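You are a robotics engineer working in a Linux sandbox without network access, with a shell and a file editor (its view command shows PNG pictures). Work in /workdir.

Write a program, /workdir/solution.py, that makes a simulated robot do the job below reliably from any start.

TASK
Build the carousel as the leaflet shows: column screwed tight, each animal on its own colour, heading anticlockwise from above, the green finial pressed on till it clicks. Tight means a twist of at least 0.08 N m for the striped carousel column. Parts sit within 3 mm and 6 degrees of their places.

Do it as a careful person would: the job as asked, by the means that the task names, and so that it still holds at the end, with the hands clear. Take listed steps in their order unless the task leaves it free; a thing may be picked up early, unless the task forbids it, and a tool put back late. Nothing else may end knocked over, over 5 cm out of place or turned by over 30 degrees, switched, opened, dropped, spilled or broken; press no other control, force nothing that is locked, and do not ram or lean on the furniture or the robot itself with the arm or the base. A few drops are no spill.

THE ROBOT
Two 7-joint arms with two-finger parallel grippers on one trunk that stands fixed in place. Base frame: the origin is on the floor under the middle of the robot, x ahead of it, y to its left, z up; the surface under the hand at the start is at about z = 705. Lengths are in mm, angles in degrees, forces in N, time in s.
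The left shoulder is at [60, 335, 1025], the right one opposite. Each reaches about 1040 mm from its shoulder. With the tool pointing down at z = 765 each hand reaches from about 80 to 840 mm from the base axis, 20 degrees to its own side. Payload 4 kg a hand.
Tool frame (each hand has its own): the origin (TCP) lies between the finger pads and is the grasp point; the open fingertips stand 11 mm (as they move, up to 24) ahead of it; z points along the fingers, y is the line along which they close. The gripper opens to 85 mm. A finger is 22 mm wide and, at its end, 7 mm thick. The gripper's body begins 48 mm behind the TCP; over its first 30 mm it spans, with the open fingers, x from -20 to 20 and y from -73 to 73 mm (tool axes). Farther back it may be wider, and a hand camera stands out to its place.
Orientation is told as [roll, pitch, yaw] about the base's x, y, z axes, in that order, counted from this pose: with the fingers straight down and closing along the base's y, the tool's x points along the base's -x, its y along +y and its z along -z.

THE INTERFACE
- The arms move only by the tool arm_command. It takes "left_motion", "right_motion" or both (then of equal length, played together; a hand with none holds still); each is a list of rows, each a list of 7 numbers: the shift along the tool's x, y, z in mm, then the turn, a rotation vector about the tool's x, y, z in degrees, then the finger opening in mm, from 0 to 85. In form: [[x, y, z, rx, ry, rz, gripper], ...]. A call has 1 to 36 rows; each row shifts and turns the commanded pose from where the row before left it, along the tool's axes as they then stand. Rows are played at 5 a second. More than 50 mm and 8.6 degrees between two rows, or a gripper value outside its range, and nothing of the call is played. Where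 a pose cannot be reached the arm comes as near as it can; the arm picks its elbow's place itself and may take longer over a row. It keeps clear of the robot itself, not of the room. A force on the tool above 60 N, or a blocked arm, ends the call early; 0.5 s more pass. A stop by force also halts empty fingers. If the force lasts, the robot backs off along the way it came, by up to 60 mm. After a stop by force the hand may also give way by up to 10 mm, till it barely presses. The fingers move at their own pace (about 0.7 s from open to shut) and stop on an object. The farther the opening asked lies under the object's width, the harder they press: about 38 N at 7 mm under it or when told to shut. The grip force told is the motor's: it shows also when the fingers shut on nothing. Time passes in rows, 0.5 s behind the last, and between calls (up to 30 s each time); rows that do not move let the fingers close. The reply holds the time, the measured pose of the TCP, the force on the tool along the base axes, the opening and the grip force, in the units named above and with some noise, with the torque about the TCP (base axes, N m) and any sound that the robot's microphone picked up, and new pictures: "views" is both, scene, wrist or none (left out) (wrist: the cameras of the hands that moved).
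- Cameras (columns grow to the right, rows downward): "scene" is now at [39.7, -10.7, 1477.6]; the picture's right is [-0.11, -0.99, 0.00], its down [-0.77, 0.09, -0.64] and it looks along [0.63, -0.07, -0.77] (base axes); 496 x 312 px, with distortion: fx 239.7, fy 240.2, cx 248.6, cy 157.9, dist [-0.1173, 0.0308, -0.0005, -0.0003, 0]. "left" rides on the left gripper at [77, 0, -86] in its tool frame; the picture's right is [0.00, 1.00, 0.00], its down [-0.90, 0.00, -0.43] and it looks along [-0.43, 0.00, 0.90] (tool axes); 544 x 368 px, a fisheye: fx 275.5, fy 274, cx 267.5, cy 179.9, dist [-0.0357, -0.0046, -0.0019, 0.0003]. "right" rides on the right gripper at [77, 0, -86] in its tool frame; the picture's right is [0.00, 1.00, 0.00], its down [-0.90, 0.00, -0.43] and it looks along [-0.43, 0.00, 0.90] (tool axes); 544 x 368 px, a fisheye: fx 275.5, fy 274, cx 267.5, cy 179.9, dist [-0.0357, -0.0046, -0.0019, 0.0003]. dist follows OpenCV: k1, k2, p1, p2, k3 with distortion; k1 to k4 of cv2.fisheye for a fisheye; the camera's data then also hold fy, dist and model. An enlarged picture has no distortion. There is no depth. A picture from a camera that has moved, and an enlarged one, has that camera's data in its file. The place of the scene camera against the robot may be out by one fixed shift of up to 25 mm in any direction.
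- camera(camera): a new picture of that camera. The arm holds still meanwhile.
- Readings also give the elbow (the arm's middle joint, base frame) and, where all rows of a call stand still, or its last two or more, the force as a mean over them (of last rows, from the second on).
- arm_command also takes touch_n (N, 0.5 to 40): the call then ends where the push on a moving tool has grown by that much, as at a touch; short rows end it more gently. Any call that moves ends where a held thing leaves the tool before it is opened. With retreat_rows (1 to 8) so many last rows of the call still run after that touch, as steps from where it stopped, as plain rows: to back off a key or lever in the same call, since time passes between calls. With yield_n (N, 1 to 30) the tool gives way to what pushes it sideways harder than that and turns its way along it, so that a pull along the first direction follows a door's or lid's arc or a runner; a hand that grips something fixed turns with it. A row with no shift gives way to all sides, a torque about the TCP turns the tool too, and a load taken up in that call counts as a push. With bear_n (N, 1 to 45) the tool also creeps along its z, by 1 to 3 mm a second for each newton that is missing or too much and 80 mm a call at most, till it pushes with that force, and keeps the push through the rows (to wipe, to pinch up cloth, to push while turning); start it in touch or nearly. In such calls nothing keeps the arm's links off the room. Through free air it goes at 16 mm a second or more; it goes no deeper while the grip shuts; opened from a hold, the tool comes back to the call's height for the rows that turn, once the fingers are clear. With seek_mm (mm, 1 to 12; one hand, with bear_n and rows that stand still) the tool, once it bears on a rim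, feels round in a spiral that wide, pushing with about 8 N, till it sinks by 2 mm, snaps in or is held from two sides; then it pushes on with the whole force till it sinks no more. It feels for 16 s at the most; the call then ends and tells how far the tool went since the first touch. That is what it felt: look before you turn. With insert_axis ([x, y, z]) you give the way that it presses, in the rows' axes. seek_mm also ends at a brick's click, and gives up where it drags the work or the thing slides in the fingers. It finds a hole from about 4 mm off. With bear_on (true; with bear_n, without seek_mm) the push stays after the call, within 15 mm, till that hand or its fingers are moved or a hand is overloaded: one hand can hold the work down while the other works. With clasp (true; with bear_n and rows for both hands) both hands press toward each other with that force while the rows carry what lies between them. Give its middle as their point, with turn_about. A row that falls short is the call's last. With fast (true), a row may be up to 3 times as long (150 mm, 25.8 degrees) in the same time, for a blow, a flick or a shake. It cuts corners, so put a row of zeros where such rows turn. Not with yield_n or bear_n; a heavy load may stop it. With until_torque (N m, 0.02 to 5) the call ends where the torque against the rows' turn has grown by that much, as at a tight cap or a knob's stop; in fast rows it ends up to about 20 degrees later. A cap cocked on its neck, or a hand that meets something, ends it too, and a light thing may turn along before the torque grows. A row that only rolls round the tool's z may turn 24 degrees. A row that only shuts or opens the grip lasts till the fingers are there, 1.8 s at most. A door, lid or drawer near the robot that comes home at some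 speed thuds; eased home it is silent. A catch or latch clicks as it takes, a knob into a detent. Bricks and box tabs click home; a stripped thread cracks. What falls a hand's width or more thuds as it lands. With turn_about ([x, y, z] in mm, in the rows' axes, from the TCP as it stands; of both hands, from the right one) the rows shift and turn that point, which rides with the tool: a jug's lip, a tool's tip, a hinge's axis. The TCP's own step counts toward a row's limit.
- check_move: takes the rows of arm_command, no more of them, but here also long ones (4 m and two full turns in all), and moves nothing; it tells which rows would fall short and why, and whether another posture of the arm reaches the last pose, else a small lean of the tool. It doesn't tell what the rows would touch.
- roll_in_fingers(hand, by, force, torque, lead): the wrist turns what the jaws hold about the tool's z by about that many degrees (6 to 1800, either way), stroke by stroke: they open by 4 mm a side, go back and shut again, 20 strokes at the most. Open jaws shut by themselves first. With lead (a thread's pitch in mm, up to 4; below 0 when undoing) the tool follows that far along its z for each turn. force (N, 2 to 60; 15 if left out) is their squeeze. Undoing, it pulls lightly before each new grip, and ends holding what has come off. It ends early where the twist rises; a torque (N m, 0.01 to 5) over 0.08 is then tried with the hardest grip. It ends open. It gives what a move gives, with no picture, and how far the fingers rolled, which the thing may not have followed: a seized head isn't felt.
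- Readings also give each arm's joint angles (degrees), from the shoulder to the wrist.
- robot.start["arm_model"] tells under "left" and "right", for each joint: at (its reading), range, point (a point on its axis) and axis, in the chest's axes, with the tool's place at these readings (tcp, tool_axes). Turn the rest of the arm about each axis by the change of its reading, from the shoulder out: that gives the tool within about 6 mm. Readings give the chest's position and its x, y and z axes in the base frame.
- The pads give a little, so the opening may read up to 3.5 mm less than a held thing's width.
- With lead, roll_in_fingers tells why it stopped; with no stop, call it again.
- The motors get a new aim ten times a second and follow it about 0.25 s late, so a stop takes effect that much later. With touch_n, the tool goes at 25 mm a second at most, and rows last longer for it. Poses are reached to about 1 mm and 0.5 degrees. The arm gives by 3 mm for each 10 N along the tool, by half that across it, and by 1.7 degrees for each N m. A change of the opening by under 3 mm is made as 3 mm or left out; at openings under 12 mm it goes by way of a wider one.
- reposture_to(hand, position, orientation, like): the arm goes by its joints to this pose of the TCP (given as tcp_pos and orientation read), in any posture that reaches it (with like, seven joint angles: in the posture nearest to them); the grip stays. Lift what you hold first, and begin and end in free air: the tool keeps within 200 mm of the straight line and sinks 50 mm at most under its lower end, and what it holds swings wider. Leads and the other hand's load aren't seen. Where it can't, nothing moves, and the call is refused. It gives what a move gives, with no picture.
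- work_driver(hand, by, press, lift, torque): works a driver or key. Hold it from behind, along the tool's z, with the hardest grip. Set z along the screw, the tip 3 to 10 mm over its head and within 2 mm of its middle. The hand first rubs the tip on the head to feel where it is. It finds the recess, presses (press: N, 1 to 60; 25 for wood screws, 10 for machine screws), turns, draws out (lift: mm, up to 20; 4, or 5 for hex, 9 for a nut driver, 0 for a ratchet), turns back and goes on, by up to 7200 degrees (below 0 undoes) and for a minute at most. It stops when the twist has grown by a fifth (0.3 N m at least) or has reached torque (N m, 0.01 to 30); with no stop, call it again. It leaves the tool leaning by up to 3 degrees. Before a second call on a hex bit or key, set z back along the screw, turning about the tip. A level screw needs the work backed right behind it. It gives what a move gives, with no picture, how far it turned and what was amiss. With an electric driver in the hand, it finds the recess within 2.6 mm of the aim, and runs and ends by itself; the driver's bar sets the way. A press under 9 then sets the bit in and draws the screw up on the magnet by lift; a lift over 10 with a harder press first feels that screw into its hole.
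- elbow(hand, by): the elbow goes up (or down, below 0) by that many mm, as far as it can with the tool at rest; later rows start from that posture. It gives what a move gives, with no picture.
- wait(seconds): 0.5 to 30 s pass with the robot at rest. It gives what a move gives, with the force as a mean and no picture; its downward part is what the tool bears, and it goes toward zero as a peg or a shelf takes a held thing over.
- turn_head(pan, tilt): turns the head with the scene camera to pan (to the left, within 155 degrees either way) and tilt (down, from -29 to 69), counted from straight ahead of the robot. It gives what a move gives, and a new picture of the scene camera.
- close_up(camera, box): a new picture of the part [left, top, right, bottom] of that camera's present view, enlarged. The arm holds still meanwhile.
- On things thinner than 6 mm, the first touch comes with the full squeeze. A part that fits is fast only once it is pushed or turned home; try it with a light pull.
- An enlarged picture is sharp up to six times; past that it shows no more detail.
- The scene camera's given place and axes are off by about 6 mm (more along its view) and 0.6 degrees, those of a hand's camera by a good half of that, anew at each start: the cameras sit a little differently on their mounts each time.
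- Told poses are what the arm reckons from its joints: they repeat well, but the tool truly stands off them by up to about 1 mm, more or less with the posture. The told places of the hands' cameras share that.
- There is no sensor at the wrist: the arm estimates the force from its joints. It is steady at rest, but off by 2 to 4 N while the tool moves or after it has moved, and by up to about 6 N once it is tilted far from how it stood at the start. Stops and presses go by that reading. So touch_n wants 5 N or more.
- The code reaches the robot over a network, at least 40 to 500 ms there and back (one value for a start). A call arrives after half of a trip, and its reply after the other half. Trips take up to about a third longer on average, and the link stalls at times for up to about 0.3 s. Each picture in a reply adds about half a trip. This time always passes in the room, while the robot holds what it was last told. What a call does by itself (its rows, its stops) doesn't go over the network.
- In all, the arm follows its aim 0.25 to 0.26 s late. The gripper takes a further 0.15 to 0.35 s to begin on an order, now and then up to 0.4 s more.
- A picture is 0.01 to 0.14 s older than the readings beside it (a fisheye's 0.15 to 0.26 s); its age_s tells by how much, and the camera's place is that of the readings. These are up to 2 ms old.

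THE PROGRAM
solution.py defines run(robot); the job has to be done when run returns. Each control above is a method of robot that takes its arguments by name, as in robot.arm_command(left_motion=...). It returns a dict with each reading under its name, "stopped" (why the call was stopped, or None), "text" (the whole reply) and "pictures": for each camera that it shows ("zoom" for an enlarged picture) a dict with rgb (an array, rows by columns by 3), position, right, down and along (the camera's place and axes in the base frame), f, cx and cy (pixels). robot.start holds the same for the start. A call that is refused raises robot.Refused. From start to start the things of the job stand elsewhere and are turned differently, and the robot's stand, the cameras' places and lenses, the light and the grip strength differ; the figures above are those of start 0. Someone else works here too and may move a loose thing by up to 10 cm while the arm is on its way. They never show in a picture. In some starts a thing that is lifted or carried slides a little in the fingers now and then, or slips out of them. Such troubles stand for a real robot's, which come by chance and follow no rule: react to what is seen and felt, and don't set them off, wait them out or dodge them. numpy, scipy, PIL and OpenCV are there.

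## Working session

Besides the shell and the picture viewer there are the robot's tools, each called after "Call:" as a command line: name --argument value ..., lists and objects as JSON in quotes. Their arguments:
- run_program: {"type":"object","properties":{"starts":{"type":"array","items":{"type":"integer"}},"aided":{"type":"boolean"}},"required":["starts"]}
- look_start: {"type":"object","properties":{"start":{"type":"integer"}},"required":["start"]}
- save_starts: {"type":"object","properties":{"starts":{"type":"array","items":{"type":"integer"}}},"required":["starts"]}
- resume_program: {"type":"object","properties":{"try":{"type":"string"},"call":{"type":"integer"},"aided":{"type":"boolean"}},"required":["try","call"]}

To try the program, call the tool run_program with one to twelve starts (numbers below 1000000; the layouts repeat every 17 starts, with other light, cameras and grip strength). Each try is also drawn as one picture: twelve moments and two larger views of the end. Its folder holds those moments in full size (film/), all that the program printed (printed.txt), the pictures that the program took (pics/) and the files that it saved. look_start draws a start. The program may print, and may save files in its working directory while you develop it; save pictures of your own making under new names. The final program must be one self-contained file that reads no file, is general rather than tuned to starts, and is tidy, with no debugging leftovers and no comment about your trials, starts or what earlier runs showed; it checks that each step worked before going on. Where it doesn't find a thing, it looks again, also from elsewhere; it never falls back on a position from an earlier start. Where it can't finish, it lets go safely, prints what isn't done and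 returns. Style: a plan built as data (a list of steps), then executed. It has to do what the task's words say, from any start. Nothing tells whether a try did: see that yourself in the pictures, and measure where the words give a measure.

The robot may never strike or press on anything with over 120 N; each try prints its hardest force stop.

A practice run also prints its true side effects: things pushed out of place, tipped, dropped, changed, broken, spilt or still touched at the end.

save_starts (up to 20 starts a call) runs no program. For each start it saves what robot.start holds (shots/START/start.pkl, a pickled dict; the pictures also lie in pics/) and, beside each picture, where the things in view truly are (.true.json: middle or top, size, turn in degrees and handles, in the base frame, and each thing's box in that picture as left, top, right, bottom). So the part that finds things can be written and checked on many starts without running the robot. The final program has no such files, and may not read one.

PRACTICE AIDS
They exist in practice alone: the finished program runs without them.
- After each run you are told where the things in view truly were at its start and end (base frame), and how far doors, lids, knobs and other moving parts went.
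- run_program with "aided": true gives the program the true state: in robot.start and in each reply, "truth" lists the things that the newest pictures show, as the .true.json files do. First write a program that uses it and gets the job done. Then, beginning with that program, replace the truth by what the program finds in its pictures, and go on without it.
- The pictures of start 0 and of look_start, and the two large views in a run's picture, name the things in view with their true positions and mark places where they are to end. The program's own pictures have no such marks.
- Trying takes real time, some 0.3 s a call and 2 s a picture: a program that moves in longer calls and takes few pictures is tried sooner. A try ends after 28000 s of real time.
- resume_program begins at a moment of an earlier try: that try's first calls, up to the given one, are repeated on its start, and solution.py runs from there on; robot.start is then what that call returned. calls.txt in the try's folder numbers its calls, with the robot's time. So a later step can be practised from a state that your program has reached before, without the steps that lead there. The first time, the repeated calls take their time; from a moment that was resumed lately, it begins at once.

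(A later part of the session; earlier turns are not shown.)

Call:
run_program --starts '[27,28,29]' --aided true

```text
start 27: the program ran to its end; ended at 1510 s after 1066 calls; force stops 0; side effects: carousel dog on the floor; carousel ball on the floor; picture: runs/029_start27/film.png
truly, at the start (base frame, mm): carousel foot middle [654.0, -120.0, 741.0], turned -125.0 degrees; wooden spacer ring middle [801.0, 100.0, 717.0], turned -89.0 degrees; carousel platform middle [749.0, 250.0, 725.0], turned -69.0 degrees; carousel pole middle [660.0, -295.0, 761.0], turned -90.0 degrees; carousel pole middle [710.0, -295.0, 761.0], turned -90.0 degrees; carousel pole middle [760.0, -295.0, 761.0], turned -90.0 degrees; carousel pole middle [810.0, -295.0, 761.0], turned -90.0 degrees; carousel dog middle [631.0, 282.0, 732.0], turned -81.0 degrees; carousel duck middle [647.0, -384.0, 731.0], turned 85.0 degrees; carousel fish middle [635.0, 168.0, 729.0], turned -101.0 degrees; carousel rabbit middle [718.0, -583.0, 727.0], turned 11.0 degrees; carousel canopy middle [765.0, -445.0, 730.0], turned -80.0 degrees; striped carousel column middle [721.0, 99.0, 765.0], turned -89.0 degrees; carousel finial middle [646.0, 90.0, 724.0], turned -89.0 degrees; wooden play tray middle [720.0, 199.0, 712.0], turned -89.0 degrees; wooden play tray middle [735.0, -400.0, 718.0], turned -90.0 degrees
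truly, at the end (base frame, mm): carousel foot middle [655.0, -121.0, 741.0], turned -128.0 degrees; carousel platform middle [655.0, -120.0, 751.0], turned 93.0 degrees; carousel pole middle [616.0, -85.0, 790.0], turned -148.0 degrees; carousel pole middle [620.0, -160.0, 790.0], turned 177.0 degrees; carousel pole middle [776.0, -96.0, 709.0], turned -89.0 degrees; carousel pole middle [867.0, -291.0, 723.0], turned -64.0 degrees; carousel dog middle [592.0, 399.0, 10.0], turned -169.0 degrees; carousel duck middle [699.0, -230.0, 721.0], turned 142.0 degrees; carousel fish middle [635.0, 168.0, 729.0], turned -101.0 degrees; carousel rabbit middle [718.0, -583.0, 727.0], turned 11.0 degrees; carousel canopy middle [655.0, -121.0, 847.0], turned -87.0 degrees; striped carousel column middle [655.0, -121.0, 820.0], turned -126.0 degrees
truly, parts that move: top grey drawer slides from 0 (shut) to 296 (open) mm: 0 at the start, 0 to 0 on the way, 0 at the end; left birch drawer slides from 0 (shut) to 304 (open) mm: 0 at the start, 0 to 0 on the way, 0 at the end; middle birch drawer slides from 0 (shut) to 304 (open) mm: 0 at the start, 0 to 0 on the way, 0 at the end
DROPS {'dog': 0.34, 'duck': 0.77, 'blue pole': 0.4, 'fish': 0.89, 'finial': 0.92, 'pink pole': 0.15, 'rabbit': 0.74}
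Trouble with the blue pole in its hole: it slipped out of the fingers
Trouble with the blue pole in its hole: the blue pole is not as it was
Trouble with the blue pole in its hole: the blue pole does not go on
Trouble with the blue pole in its hole: the blue pole does not go on
LOST blue pole carousel pole (692,-158,790) t1 carousel pole (693,-83,790) t1 carousel pole (630,-85,839) t2 carousel pole (810,-295,761) t0
Trouble with the pink pole in its hole: it slipped out of the fingers
Trouble with the pink pole in its hole: no grasp takes the pink pole to its place
Trouble with the pink pole in its hole: no grasp takes the pink pole to its place
Trouble with the pink pole in its hole: no grasp takes the pink pole to its place
LOST pink pole carousel pole (692,-159,790) t0 carousel pole (693,-84,790) t0 carousel pole (776,-96,709) t90 carousel pole (867,-291,723) t107
Trouble with the dog on its colour: it slipped out of the fingers
Trouble with the dog on its colour: not found: dog
Trouble with the dog on its colour: not found: dog
Trouble with the dog on its colour: not found: dog
LOST dog carousel dog (592,399,10) t90
Trouble with the duck on its colour: the duck is not as it was
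Trouble with the duck on its colour: the duck is not where it was
Trouble with the duck on its colour: it slipped out of the fingers
Trouble with the duck on its colour: no grasp takes the duck to its place
LOST duck carousel duck (699,-230,721) t80
Trouble with the finial on the spindle: it slipped out of the fingers
Trouble with the finial on the spindle: not found: finial
Trouble with the finial on the spindle: not found: finial
Trouble with the finial on the spindle: not found: finial
LOST finial carousel finial (-676,-1346,11) t81
Not done: the finial on the spindle; the finial pressed home

start 28: the program ran to its end; ended at 832 s after 462 calls; force stops 0; side effects: none; picture: runs/029_start28/film.png
truly, at the start (base frame, mm): carousel foot middle [697.0, -19.0, 741.0], turned -116.0 degrees; wooden spacer ring middle [753.0, 158.0, 717.0], turned -93.0 degrees; carousel platform middle [711.0, 311.0, 725.0], turned -73.0 degrees; carousel pole middle [614.0, -172.0, 761.0], turned -93.0 degrees; carousel pole middle [664.0, -174.0, 761.0], turned -93.0 degrees; carousel pole middle [714.0, -176.0, 761.0], turned -93.0 degrees; carousel pole middle [764.0, -179.0, 761.0], turned -93.0 degrees; carousel dog middle [595.0, 351.0, 732.0], turned -85.0 degrees; carousel duck middle [585.0, -274.0, 731.0], turned 72.0 degrees; carousel fish middle [592.0, 237.0, 729.0], turned -105.0 degrees; carousel rabbit middle [669.0, -490.0, 727.0], turned 43.0 degrees; carousel canopy middle [709.0, -282.0, 730.0], turned 95.0 degrees; striped carousel column middle [673.0, 162.0, 765.0], turned -93.0 degrees; carousel finial middle [598.0, 158.0, 724.0], turned -93.0 degrees; wooden play tray middle [678.0, 262.0, 712.0], turned -93.0 degrees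; wooden play tray middle [684.0, -280.0, 718.0], turned -93.0 degrees
truly, at the end (base frame, mm): carousel foot middle [698.0, -20.0, 741.0], turned -116.0 degrees; wooden spacer ring middle [698.0, -20.0, 731.0], turned -71.0 degrees; carousel platform middle [698.0, -20.0, 751.0], turned -106.0 degrees; carousel pole middle [723.0, -67.0, 790.0], turned -126.0 degrees; carousel pole middle [639.0, -219.0, 715.0], turned 109.0 degrees; carousel pole middle [672.0, 26.0, 790.0], turned -111.0 degrees; carousel pole middle [683.0, -58.0, 755.0], turned 50.0 degrees; carousel dog middle [595.0, 351.0, 732.0], turned -85.0 degrees; carousel duck middle [585.0, -274.0, 731.0], turned 72.0 degrees; carousel fish middle [673.0, 26.0, 769.0], turned -151.0 degrees; carousel rabbit middle [669.0, -490.0, 727.0], turned 43.0 degrees; carousel canopy middle [698.0, -20.0, 847.0], turned 74.0 degrees; striped carousel column middle [698.0, -20.0, 820.0], turned -108.0 degrees; carousel finial middle [698.0, -20.0, 880.0], turned -49.0 degrees
truly, parts that move: top grey drawer slides from 0 (shut) to 296 (open) mm: 0 at the start, 0 to 0 on the way, 0 at the end; left birch drawer slides from 0 (shut) to 304 (open) mm: 0 at the start, 0 to 0 on the way, 0 at the end
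DROPS {'dog': 0.77, 'finial': 0.45, 'yellow pole': 0.13, 'rabbit': 0.26, 'duck': 0.8, 'pink pole': 0.82, 'canopy': 0.19}
Trouble with the yellow pole in its hole: it slipped out of the fingers
Trouble with the yellow pole in its hole: no grasp takes the yellow pole to its place
Trouble with the yellow pole in its hole: no grasp takes the yellow pole to its place
Trouble with the yellow pole in its hole: no grasp takes the yellow pole to its place
LOST yellow pole carousel pole (723,-65,790) t3 carousel pole (641,-223,715) t90 carousel pole (713,-176,761) t0 carousel pole (763,-179,761) t0
Trouble with the pink pole in its hole: it slipped out of the fingers
Trouble with the pink pole in its hole: the fingers did not shut on the pink pole as they should
Trouble with the pink pole in its hole: it slipped out of the fingers
Trouble with the pink pole in its hole: no grasp takes the pink pole to its place
LOST pink pole carousel pole (722,-67,790) t0 carousel pole (641,-223,715) t90 carousel pole (675,28,790) t3 carousel pole (682,-58,755) t90
Trouble with the dog on its colour: the pink pole does not show
Trouble with the dog on its colour: the pink pole does not show
Trouble with the dog on its colour: the pink pole does not show
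Trouble with the dog on its colour: the pink pole does not show
LOST dog carousel dog (595,351,732) t0
Trouble with the canopy on the poles: it slipped out of the fingers
Trouble with the finial on the spindle: it slipped out of the fingers
The carousel is built.

start 29: the program ran to its end; ended at 963 s after 543 calls; force stops 0; side effects: carousel pole on the floor; picture: runs/029_start29/film.png
truly, at the start (base frame, mm): carousel foot middle [598.0, -111.0, 741.0], turned 40.0 degrees; wooden spacer ring middle [695.0, 58.0, 717.0], turned -96.0 degrees; carousel platform middle [660.0, 213.0, 725.0], turned -76.0 degrees; carousel pole middle [560.0, -295.0, 761.0], turned -90.0 degrees; carousel pole middle [610.0, -295.0, 761.0], turned -90.0 degrees; carousel pole middle [660.0, -295.0, 761.0], turned -90.0 degrees; carousel pole middle [710.0, -295.0, 761.0], turned -90.0 degrees; carousel dog middle [546.0, 258.0, 732.0], turned -88.0 degrees; carousel duck middle [542.0, -335.0, 731.0], turned -1.0 degrees; carousel fish middle [538.0, 144.0, 729.0], turned -108.0 degrees; carousel rabbit middle [535.0, -520.0, 733.0], turned -105.0 degrees; carousel canopy middle [665.0, -445.0, 730.0], turned -80.0 degrees; striped carousel column middle [615.0, 66.0, 765.0], turned -96.0 degrees; carousel finial middle [540.0, 65.0, 724.0], turned -96.0 degrees; wooden play tray middle [625.0, 166.0, 712.0], turned -96.0 degrees; wooden play tray middle [635.0, -400.0, 718.0], turned -90.0 degrees
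truly, at the end (base frame, mm): carousel foot middle [600.0, -110.0, 741.0], turned 39.0 degrees; wooden spacer ring middle [600.0, -110.0, 731.0], turned -97.0 degrees; carousel platform middle [600.0, -110.0, 751.0], turned -105.0 degrees; carousel pole middle [626.0, -156.0, 790.0], turned -105.0 degrees; carousel pole middle [645.0, -365.0, 715.0], turned 88.0 degrees; carousel pole middle [394.0, -71.0, 4.0], turned -132.0 degrees; carousel pole middle [625.0, -203.0, 709.0], turned -32.0 degrees; carousel dog middle [627.0, -156.0, 772.0], turned 29.0 degrees; carousel duck middle [542.0, -335.0, 731.0], turned -1.0 degrees; carousel fish middle [620.0, 107.0, 729.0], turned -120.0 degrees; carousel rabbit middle [535.0, -520.0, 733.0], turned -105.0 degrees; carousel canopy middle [599.0, -110.0, 847.0], turned -15.0 degrees; striped carousel column middle [600.0, -110.0, 820.0], turned -110.0 degrees; carousel finial middle [600.0, -110.0, 880.0], turned -70.0 degrees; wooden play tray middle [635.0, -400.0, 718.0], turned -90.0 degrees
truly, parts that move: top grey drawer slides from 0 (shut) to 296 (open) mm: 0 at the start, 0 to 0 on the way, 0 at the end; left birch drawer slides from 0 (shut) to 304 (open) mm: 0 at the start, 0 to 0 on the way, 0 at the end; middle birch drawer slides from 0 (shut) to 304 (open) mm: 0 at the start, 0 to 0 on the way, 0 at the end
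DROPS {'blue pole': 0.35, 'rabbit': 0.19, 'yellow pole': 0.37, 'fish': 0.83, 'finial': 0.59, 'canopy': 0.42, 'pink pole': 0.45}
Trouble with the yellow pole in its hole: it slipped out of the fingers
Trouble with the yellow pole in its hole: the fingers did not shut on the yellow pole as they should
Trouble with the yellow pole in its hole: no grasp takes the yellow pole to its place
Trouble with the yellow pole in its hole: no grasp takes the yellow pole to its place
LOST yellow pole carousel pole (626,-156,790) t0 carousel pole (645,-366,715) t90 carousel pole (660,-295,761) t0 carousel pole (710,-295,761) t0
Trouble with the blue pole in its hole: it slipped out of the fingers
Trouble with the pink pole in its hole: it slipped out of the fingers
Trouble with the pink pole in its hole: no grasp takes the pink pole to its place
Trouble with the pink pole in its hole: no grasp takes the pink pole to its place
Trouble with the pink pole in its hole: no grasp takes the pink pole to its place
LOST pink pole carousel pole (626,-159,790) t2 carousel pole (645,-366,715) t90 carousel pole (575,-64,790) t0 carousel pole (625,-203,709) t90
Trouble with the fish on its colour: it slipped out of the fingers
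Trouble with the fish on its colour: the blue pole does not show
Trouble with the fish on its colour: the blue pole does not show
Trouble with the fish on its colour: the blue pole does not show
LOST fish carousel fish (646,4,908) t25
Trouble with the blue pole set upright: the blue pole does not show
Trouble with the blue pole set upright: the blue pole does not show
Trouble with the blue pole set upright: the blue pole does not show
Trouble with the blue pole set upright: the blue pole does not show
LOST blue pole carousel pole (626,-156,790) t0 carousel pole (645,-366,715) t90 carousel pole (552,6,719) t77 carousel pole (625,-203,709) t90
Trouble with the canopy on the poles: it slipped out of the fingers
Trouble with the finial on the spindle: it slipped out of the fingers
The carousel is built.
```

```bash
cd /workdir/dev; for s in 27 28 29; do echo "== $s"; grep -n "DROPPED\|^Trouble\| MOVE\|LOWERED\| measured\| hover\| held" ../runs/029_start$s/log.txt | awk '/DROPPED/{on=1} /LOST/{on=0} on' | grep "pole" | cut -d: -f2- | cut -c1-140 | grep -v "FIT blue pole held" | head -22; done
```

```text
== 27
 DROPPED blue pole (688.6,-174.4,899.8)
Trouble with the blue pole in its hole: it slipped out of the fingers
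 MOVE blue pole right cost 2 width 8+13 y-180 l1 y178 l0 turn 0 cpu 43
 FIT blue pole measured [81] (708.5,-295.3,711.4) y0.2 t(-0.2,0.0) 0.95 211  T d(-21.5,0.9,-19.6) y-91 t1
 MOVE blue pole right cost 2 width 8+13 y-180 l0 y178 l0 turn 0 cpu 44
 FIT blue pole hover [82] (710.5,-298.0,711.4) y0.1 t(-0.3,0.0) 0.38 85  T d(-22.5,-1.8,-19.6) y-91 t2
Trouble with the blue pole in its hole: the blue pole is not as it was
 MOVE blue pole right cost 2 width 8+13 y-180 l0 y178 l0 turn 0 cpu 44
 FIT blue pole measured [83] (723.5,-296.2,711.0) y0.0 t(-0.3,0.1) 0.95 208  T d(-9.4,0.1,-20.0) y-91 t2
 MOVE blue pole right cost 2 width 8+13 y-180 l0 y178 l0 turn 0 cpu 45
 FIT blue pole hover [84] (724.3,-296.9,711.0) y-0.0 t(-0.3,0.1) 0.97 213  T d(-8.7,-0.6,-20.0) y-91 t2
 LOWERED blue pole height -6.9 [1.68 0.91]
 LOWERED blue pole height -6.5 [ 0.33 -0.12]
 LOWERED blue pole height -6.8 [0.81 0.5 ]
 LOWERED blue pole height -6.3 [0.37 0.07]
 LOWERED blue pole height -7.1 [0.29 0.38]
 LOWERED blue pole height -9.0 [ 0.83 -0.45]
 LOWERED blue pole height -7.2 [-0.24 -0.02]
 LOWERED blue pole height -7.2 [0.27 0.57]
 LOWERED blue pole height -6.7 [0.34 0.55]
 LOWERED blue pole height -6.9 [ 0.78 -0.05]
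 LOWERED blue pole height -6.9 [0.06 0.14]
== 28
 DROPPED yellow pole (659.4,-151.3,834.3)
Trouble with the yellow pole in its hole: it slipped out of the fingers
Trouble with the yellow pole in its hole: no grasp takes the yellow pole to its place
Trouble with the yellow pole in its hole: no grasp takes the yellow pole to its place
Trouble with the yellow pole in its hole: no grasp takes the yellow pole to its place
 MOVE blue pole right cost 14 width 8+13 y-168 l5 y-178 l5 turn 0 cpu 54
 FIT blue pole measured [82] (712.7,-177.3,710.9) y-2.6 t(0.0,0.2) 0.88 195  T d(-0.2,-1.3,-0.1) y-92 t0
 MOVE blue pole right cost 14 width 8+13 y-168 l5 y-178 l5 turn 0 cpu 55
 FIT blue pole hover [83] (712.9,-178.1,710.9) y-2.5 t(-0.0,0.2) 0.94 209  T d(0.1,-2.0,-0.1) y-92 t0
 LOWERED blue pole height -0.7 [1.01 0.56]
 MOVE pink pole right cost 14 width 8+13 y-168 l5 y-150 l5 turn 0 cpu 57
 FIT pink pole measured [89] (764.0,-179.9,711.0) y-2.5 t(-0.0,0.0) 0.98 215  T d(1.0,-0.9,-0.0) y-92 t0
 MOVE pink pole right cost 14 width 8+13 y-168 l5 y-150 l5 turn 0 cpu 57
 FIT pink pole hover [90] (762.8,-180.0,711.0) y-2.4 t(-0.0,0.0) 0.93 207  T d(-0.2,-1.0,0.0) y-92 t0
 DROPPED pink pole (628.0,-64.7,836.8)
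Trouble with the pink pole in its hole: it slipped out of the fingers
 MOVE pink pole right cost 108 width 8+13 y-74 l0 y-150 l90 turn 0 cpu 61
 FIT pink pole measured [93] (613.3,-39.1,709.0) y106.1 t(-86.5,-24.9) 0.99 275  T d(0.4,-2.0,-0.0) y16 t90
 MOVE pink pole right cost 108 width 8+13 y-74 l0 y-150 l90 turn 0 cpu 63
 FIT pink pole hover [94] (613.5,-39.2,709.0) y106.0 t(-86.5,-24.8) 0.97 268  T d(0.7,-2.1,0.0) y16 t90
Trouble with the pink pole in its hole: the fingers did not shut on the pink pole as they should
 MOVE pink pole left cost 110 width 8+13 y106 l0 y30 l90 turn 0 cpu 64
== 29
 DROPPED yellow pole (583.1,-171.5,846.3)
Trouble with the yellow pole in its hole: it slipped out of the fingers
 MOVE yellow pole right cost 170 width 8+7 y176 l0 y-45 l90 turn 0 cpu 45
 FIT yellow pole measured [78] (693.8,-368.8,715.0) y176.3 t(-5.8,-90.0) 0.97 268  T d(-0.1,-0.6,-0.2) y86 t90
 MOVE yellow pole right cost 167 width 8+7 y176 l0 y-30 l90 turn 0 cpu 47
 FIT yellow pole hover [79] (693.9,-368.8,715.1) y176.3 t(-5.8,-90.0) 0.98 265  T d(0.0,-0.6,-0.1) y86 t90
Trouble with the yellow pole in its hole: the fingers did not shut on the yellow pole as they should
 MOVE yellow pole right cost 180 width 8+7 y-4 l0 y135 l90 turn 0 cpu 49
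 FIT yellow pole measured [80] (695.6,-369.0,714.8) y177.1 t(-4.6,-89.8) 0.98 249  T d(0.6,-0.5,-0.1) y87 t90
Trouble with the yellow pole in its hole: no grasp takes the yellow pole to its place
Trouble with the yellow pole in its hole: no grasp takes the yellow pole to its place
 MOVE blue pole right cost 2 width 8+13 y180 l0 y165 l0 turn 0 cpu 60
 FIT blue pole measured [83] (659.2,-294.6,710.9) y0.3 t(0.3,0.1) 0.88 197  T d(-0.7,0.1,-0.1) y-90 t0
 MOVE blue pole right cost 3 width 8+13 y-180 l0 y165 l0 turn 0 cpu 60
 FIT blue pole hover [84] (659.8,-295.5,710.9) y0.6 t(0.2,0.1) 0.93 207  T d(-0.1,-0.7,-0.1) y-90 t0
 DROPPED blue pole (637.9,-166.3,876.0)
Trouble with the blue pole in its hole: it slipped out of the fingers
 MOVE blue pole right cost 4 width 8+13 y180 l2 y165 l0 turn 0 cpu 64
 FIT blue pole measured [87] (655.0,-294.5,711.0) y-0.3 t(3.2,0.1) 0.97 219  T d(-2.9,-0.3,-0.1) y57 t4
 FIT blue pole measured [87, 88] (659.7,-295.7,712.0) y-1.6 t(2.3,-1.9) 0.79 358  T d(0.1,-0.8,0.9) y57 t4
 MOVE blue pole right cost 5 width 8+13 y178 l3 y165 l0 turn 0 cpu 66
 FIT blue pole hover [89] (659.7,-295.6,712.0) y2.9 t(2.6,-1.8) 0.91 205  T d(0.2,-0.8,0.9) y57 t4
```

```bash
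cd /workdir/dev; grep -A22 "FIT pink pole hover \[94\]" ../runs/029_start28/log.txt | cut -c1-175; grep -A4 "FIT yellow pole hover \[79\]" ../runs/029_start29/log.txt | cut -c1-150; grep -h -B1 "o0.0\|o[0-9]\.[0-9] " ../runs/025_start15/log.txt | grep -m2 -A1 "touch_n=9" | cut -c1-120; grep -h " 1 (.*o[5-9]\.[0-9] " ../runs/025_start15/log.txt | head -4 | cut -c1-100
```

```text
 FIT pink pole hover [94] (613.5,-39.2,709.0) y106.0 t(-86.5,-24.8) 0.97 268  T d(0.7,-2.1,0.0) y16 t90
   #295 t485 r 5 (590.4,40.1,732.4) y-74 l0 F(-0,0,0) M0.38 o21.1 q67,48 touch_n=9
   #296 t487 r 1 (591.4,40.0,736.4) y-74 l0 F(1,0,-0) M0.13 o0.0 q67,48 stopped in row 1 (right hand): the held thing left the tool; the commanded pose is now the measured one
   #297 t489 r 1 (591.4,39.9,737.1) y-74 l0 F(1,0,0) M0.09 o20.7 q67,48
Trouble with the pink pole in its hole: the fingers did not shut on the pink pole as they should
 MOVE pink pole left cost 110 width 8+13 y106 l0 y30 l90 turn 0 cpu 64
   #298 t496 r 27 (369.6,-519.3,978.6) y160 l0 F(0,2,0) M0.07 o20.7 q62,4
   #299 t500 l 20 (606.3,-11.2,830.3) y106 l0 F(-1,1,-1) M0.11 o36.3 q71,30
 FIT pink pole measured [95] (624.2,-34.0,709.0) y106.1 t(-86.6,-25.0) 0.99 238  T d(-0.7,0.0,-0.1) y16 t90
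 MOVE pink pole left cost 111 width 8+13 y106 l0 y30 l90 turn 0 cpu 65
   #301 t505 l 9 (602.0,44.9,757.1) y106 l0 F(-0,0,-2) M0.02 o21.1 q57,30
 FIT pink pole hover [96] (624.4,-34.0,708.9) y106.1 t(-86.6,-25.0) 0.99 240  T d(-0.4,0.0,-0.2) y16 t90
   #303 t508 l 5 (601.7,45.1,731.5) y106 l0 F(0,0,-1) M0.18 o21.1 q55,30 touch_n=9
   #304 t509 l 1 (601.7,45.0,731.7) y106 l0 F(-0,0,-1) M0.17 o8.1 q55,30
   #305 t511 l 3 (601.4,45.5,767.1) y106 l0 F(-1,0,-4) M-0.12 o7.8 q59,31
   #306 t513 l 23 (614.2,38.3,940.1) y94 l2 F(-1,1,-0) M0.07 o0.0 q80,46 heard: thud stopped in row 7 (left hand): the held thing left the tool; the commanded pose is now the 
Trouble with the pink pole in its hole: it slipped out of the fingers
   #307 t518 l 17 (600.0,40.3,1020.4) y-180 l22 F(-0,2,-2) M-0.3 o85.1 q58,-43
 SPOTS pink pole 97 (657,-35) 0.35 (640,-22) 0.34 (637,-18) 0.33 (722,-67) 0.31
 FIT pink pole spotted [98] (650.8,-30.0,754.9) y-40.3 t(58.3,68.6) 0.53 145  T d(6.9,-4.4,-0.1) y50 t90
 FIT pink pole spotted [99] (720.8,-89.4,755.1) y139.8 t(-58.1,-68.8) 0.62 170  T d(0.6,0.8,0.1) y50 t90
Trouble with the pink pole in its hole: no grasp takes the pink pole to its place
LOST pink pole carousel pole (722,-67,790) t0 carousel pole (641,-223,715) t90 carousel pole (675,28,790) t3 carousel pole (682,-58,755) t90
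 FIT yellow pole hover [79] (693.9,-368.8,715.1) y176.3 t(-5.8,-90.0) 0.98 265  T d(0.0,-0.6,-0.1) y86 t90
   #261 t418 r 5 (611.9,-363.6,739.4) y176 l0 F(1,1,1) M0.09 o14.7 q44,-12 touch_n=9
   #262 t420 r 1 (613.4,-363.2,742.8) y176 l0 F(2,0,5) M0.05 o0.0 q45,-12
   #263 t422 r 1 (613.3,-363.2,742.9) y176 l0 F(2,0,1) M0.04 o14.7 q45,-12
Trouble with the yellow pole in its hole: the fingers did not shut on the yellow pole as they should
   #231 t339 r 7 (612.3,-207.6,799.9) y-169 l0 F(1,0,2) M0.14 o21.5 q54,-15 touch_n=9
   #232 t341 r 1 (612.3,-207.7,800.1) y-169 l0 F(1,0,2) M0.14 o8.1 q54,-15
--
   #248 t362 r 7 (662.4,-211.8,799.9) y-164 l0 F(2,-0,2) M0.14 o20.7 q61,-7 touch_n=9
   #249 t364 r 1 (662.4,-211.8,799.9) y-164 l0 F(2,-0,2) M0.14 o8.1 q61,-7
   #232 t341 r 1 (612.3,-207.7,800.1) y-169 l0 F(1,0,2) M0.14 o8.1 q54,-15
   #249 t364 r 1 (662.4,-211.8,799.9) y-164 l0 F(2,-0,2) M0.14 o8.1 q61,-7
   #266 t388 r 1 (711.7,-215.6,800.7) y-168 l0 F(2,-1,2) M0.11 o8.1 q70,-7
   #283 t415 r 1 (761.1,-219.3,800.8) y-169 l5 F(2,-2,3) M0.13 o8.1 q68,-1
```

```bash
cd /workdir/dev && ls -la && wc -l a_*.py b_*.py c_*.py d_*.py e_*.py f_*.py g_*.py
```

```text
total 1112
drwxr-xr-x 3 agent agent   4096 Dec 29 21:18 .
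drwxr-xr-x 8 agent agent   4096 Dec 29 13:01 ..
-rw-r--r-- 1 agent agent   2793 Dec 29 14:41 a_geometry.py
-rw-r--r-- 1 agent agent  12064 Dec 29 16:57 b_shapes.py
-rw-r--r-- 1 agent agent   2439 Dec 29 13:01 base0.py
-rw-r--r-- 1 agent agent   3112 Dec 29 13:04 base1.py
-rw-r--r-- 1 agent agent   4400 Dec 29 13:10 base2.py
-rw-r--r-- 1 agent agent    720 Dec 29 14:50 build.py
-rw-r--r-- 1 agent agent  10782 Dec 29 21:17 c_vision.py
-rw-r--r-- 1 agent agent   2494 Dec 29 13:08 cal0.py
-rw-r--r-- 1 agent agent   1413 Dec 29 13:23 cal1.py
-rw-r--r-- 1 agent agent   1172 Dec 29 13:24 cal2.py
-rw-r--r-- 1 agent agent     59 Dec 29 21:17 d1.py
-rw-r--r-- 1 agent agent   2692 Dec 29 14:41 d_hand.py
-rw-r--r-- 1 agent agent   5764 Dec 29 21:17 d_parts.py
-rw-r--r-- 1 agent agent   5503 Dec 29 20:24 debug.py
-rw-r--r-- 1 agent agent   1549 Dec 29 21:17 drop.py
-rw-r--r-- 1 agent agent   1687 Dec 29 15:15 e1.py
-rw-r--r-- 1 agent agent   6131 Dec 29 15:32 e2.py
-rw-r--r-- 1 agent agent    649 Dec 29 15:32 e3.py
-rw-r--r-- 1 agent agent   2324 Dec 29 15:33 e4.py
-rw-r--r-- 1 agent agent   4388 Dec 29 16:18 e5.py
-rw-r--r-- 1 agent agent   2266 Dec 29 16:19 e6.py
-rw-r--r-- 1 agent agent   7977 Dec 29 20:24 e_arm.py
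-rw-r--r-- 1 agent agent    165 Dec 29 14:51 ed.py
-rw-r--r-- 1 agent agent  15787 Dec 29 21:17 f_world.py
-rw-r--r-- 1 agent agent  28955 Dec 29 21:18 g_job.py
-rw-r--r-- 1 agent agent   1542 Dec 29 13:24 geo.py
-rw-r--r-- 1 agent agent   1926 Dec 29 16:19 lg.py
-rw-r--r-- 1 agent agent 765118 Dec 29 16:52 m.png
-rw-r--r-- 1 agent agent    372 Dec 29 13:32 mkx.py
-rw-r--r-- 1 agent agent    865 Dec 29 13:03 mont.py
-rw-r--r-- 1 agent agent    962 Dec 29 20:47 ok.py
drwxr-xr-x 2 agent agent   4096 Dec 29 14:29 old
-rw-r--r-- 1 agent agent    585 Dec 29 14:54 plan_lying.py
-rw-r--r-- 1 agent agent   1960 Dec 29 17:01 plan_test.py
-rw-r--r-- 1 agent agent   1484 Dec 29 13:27 prof0.py
-rw-r--r-- 1 agent agent   1598 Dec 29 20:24 resume.py
-rw-r--r-- 1 agent agent    993 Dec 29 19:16 st.py
-rw-r--r-- 1 agent agent   2012 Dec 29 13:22 t1.py
-rw-r--r-- 1 agent agent   3192 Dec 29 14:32 t10.py
-rw-r--r-- 1 agent agent   1422 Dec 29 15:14 t11.py
-rw-r--r-- 1 agent agent    790 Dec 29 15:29 t12.py
-rw-r--r-- 1 agent agent   1125 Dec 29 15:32 t13.py
-rw-r--r-- 1 agent agent    605 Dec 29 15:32 t14.py
-rw-r--r-- 1 agent agent    917 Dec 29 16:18 t15.py
-rw-r--r-- 1 agent agent   1648 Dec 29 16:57 t16.py
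-rw-r--r-- 1 agent agent    746 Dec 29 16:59 t17.py
-rw-r--r-- 1 agent agent    620 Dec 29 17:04 t18.py
-rw-r--r-- 1 agent agent   1325 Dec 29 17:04 t19.py
-rw-r--r-- 1 agent agent    691 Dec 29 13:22 t2.py
-rw-r--r-- 1 agent agent    714 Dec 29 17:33 t20.py
-rw-r--r-- 1 agent agent    746 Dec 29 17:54 t21.py
-rw-r--r-- 1 agent agent   1514 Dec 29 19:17 t22.py
-rw-r--r-- 1 agent agent   1248 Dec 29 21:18 t23.py
-rw-r--r-- 1 agent agent   1845 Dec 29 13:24 t3.py
-rw-r--r-- 1 agent agent   1440 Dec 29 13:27 t4.py
-rw-r--r-- 1 agent agent   1032 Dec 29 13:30 t5.py
-rw-r--r-- 1 agent agent    889 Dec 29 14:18 t6.py
-rw-r--r-- 1 agent agent   1256 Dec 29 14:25 t7.py
-rw-r--r-- 1 agent agent    864 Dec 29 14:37 t8.py
-rw-r--r-- 1 agent agent   1582 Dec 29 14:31 t9.py
-rw-r--r-- 1 agent agent    568 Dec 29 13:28 truth.py
-rw-r--r-- 1 agent agent    491 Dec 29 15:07 vt.py
-rw-r--r-- 1 agent agent   2750 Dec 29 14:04 x0.py
-rw-r--r-- 1 agent agent   4039 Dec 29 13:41 x1.py
-rw-r--r-- 1 agent agent    901 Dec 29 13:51 x2.py
-rw-r--r-- 1 agent agent   2483 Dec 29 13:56 x3.py
-rw-r--r-- 1 agent agent   1278 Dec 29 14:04 x3s.py
-rw-r--r-- 1 agent agent   3284 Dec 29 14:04 x4.py
-rw-r--r-- 1 agent agent   1913 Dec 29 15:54 x5.py
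-rw-r--r-- 1 agent agent    561 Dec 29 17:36 x6.py
   98 a_geometry.py
  217 b_shapes.py
  192 c_vision.py
   50 d_hand.py
   90 d_parts.py
  156 e_arm.py
  257 f_world.py
  595 g_job.py
 1655 total
```

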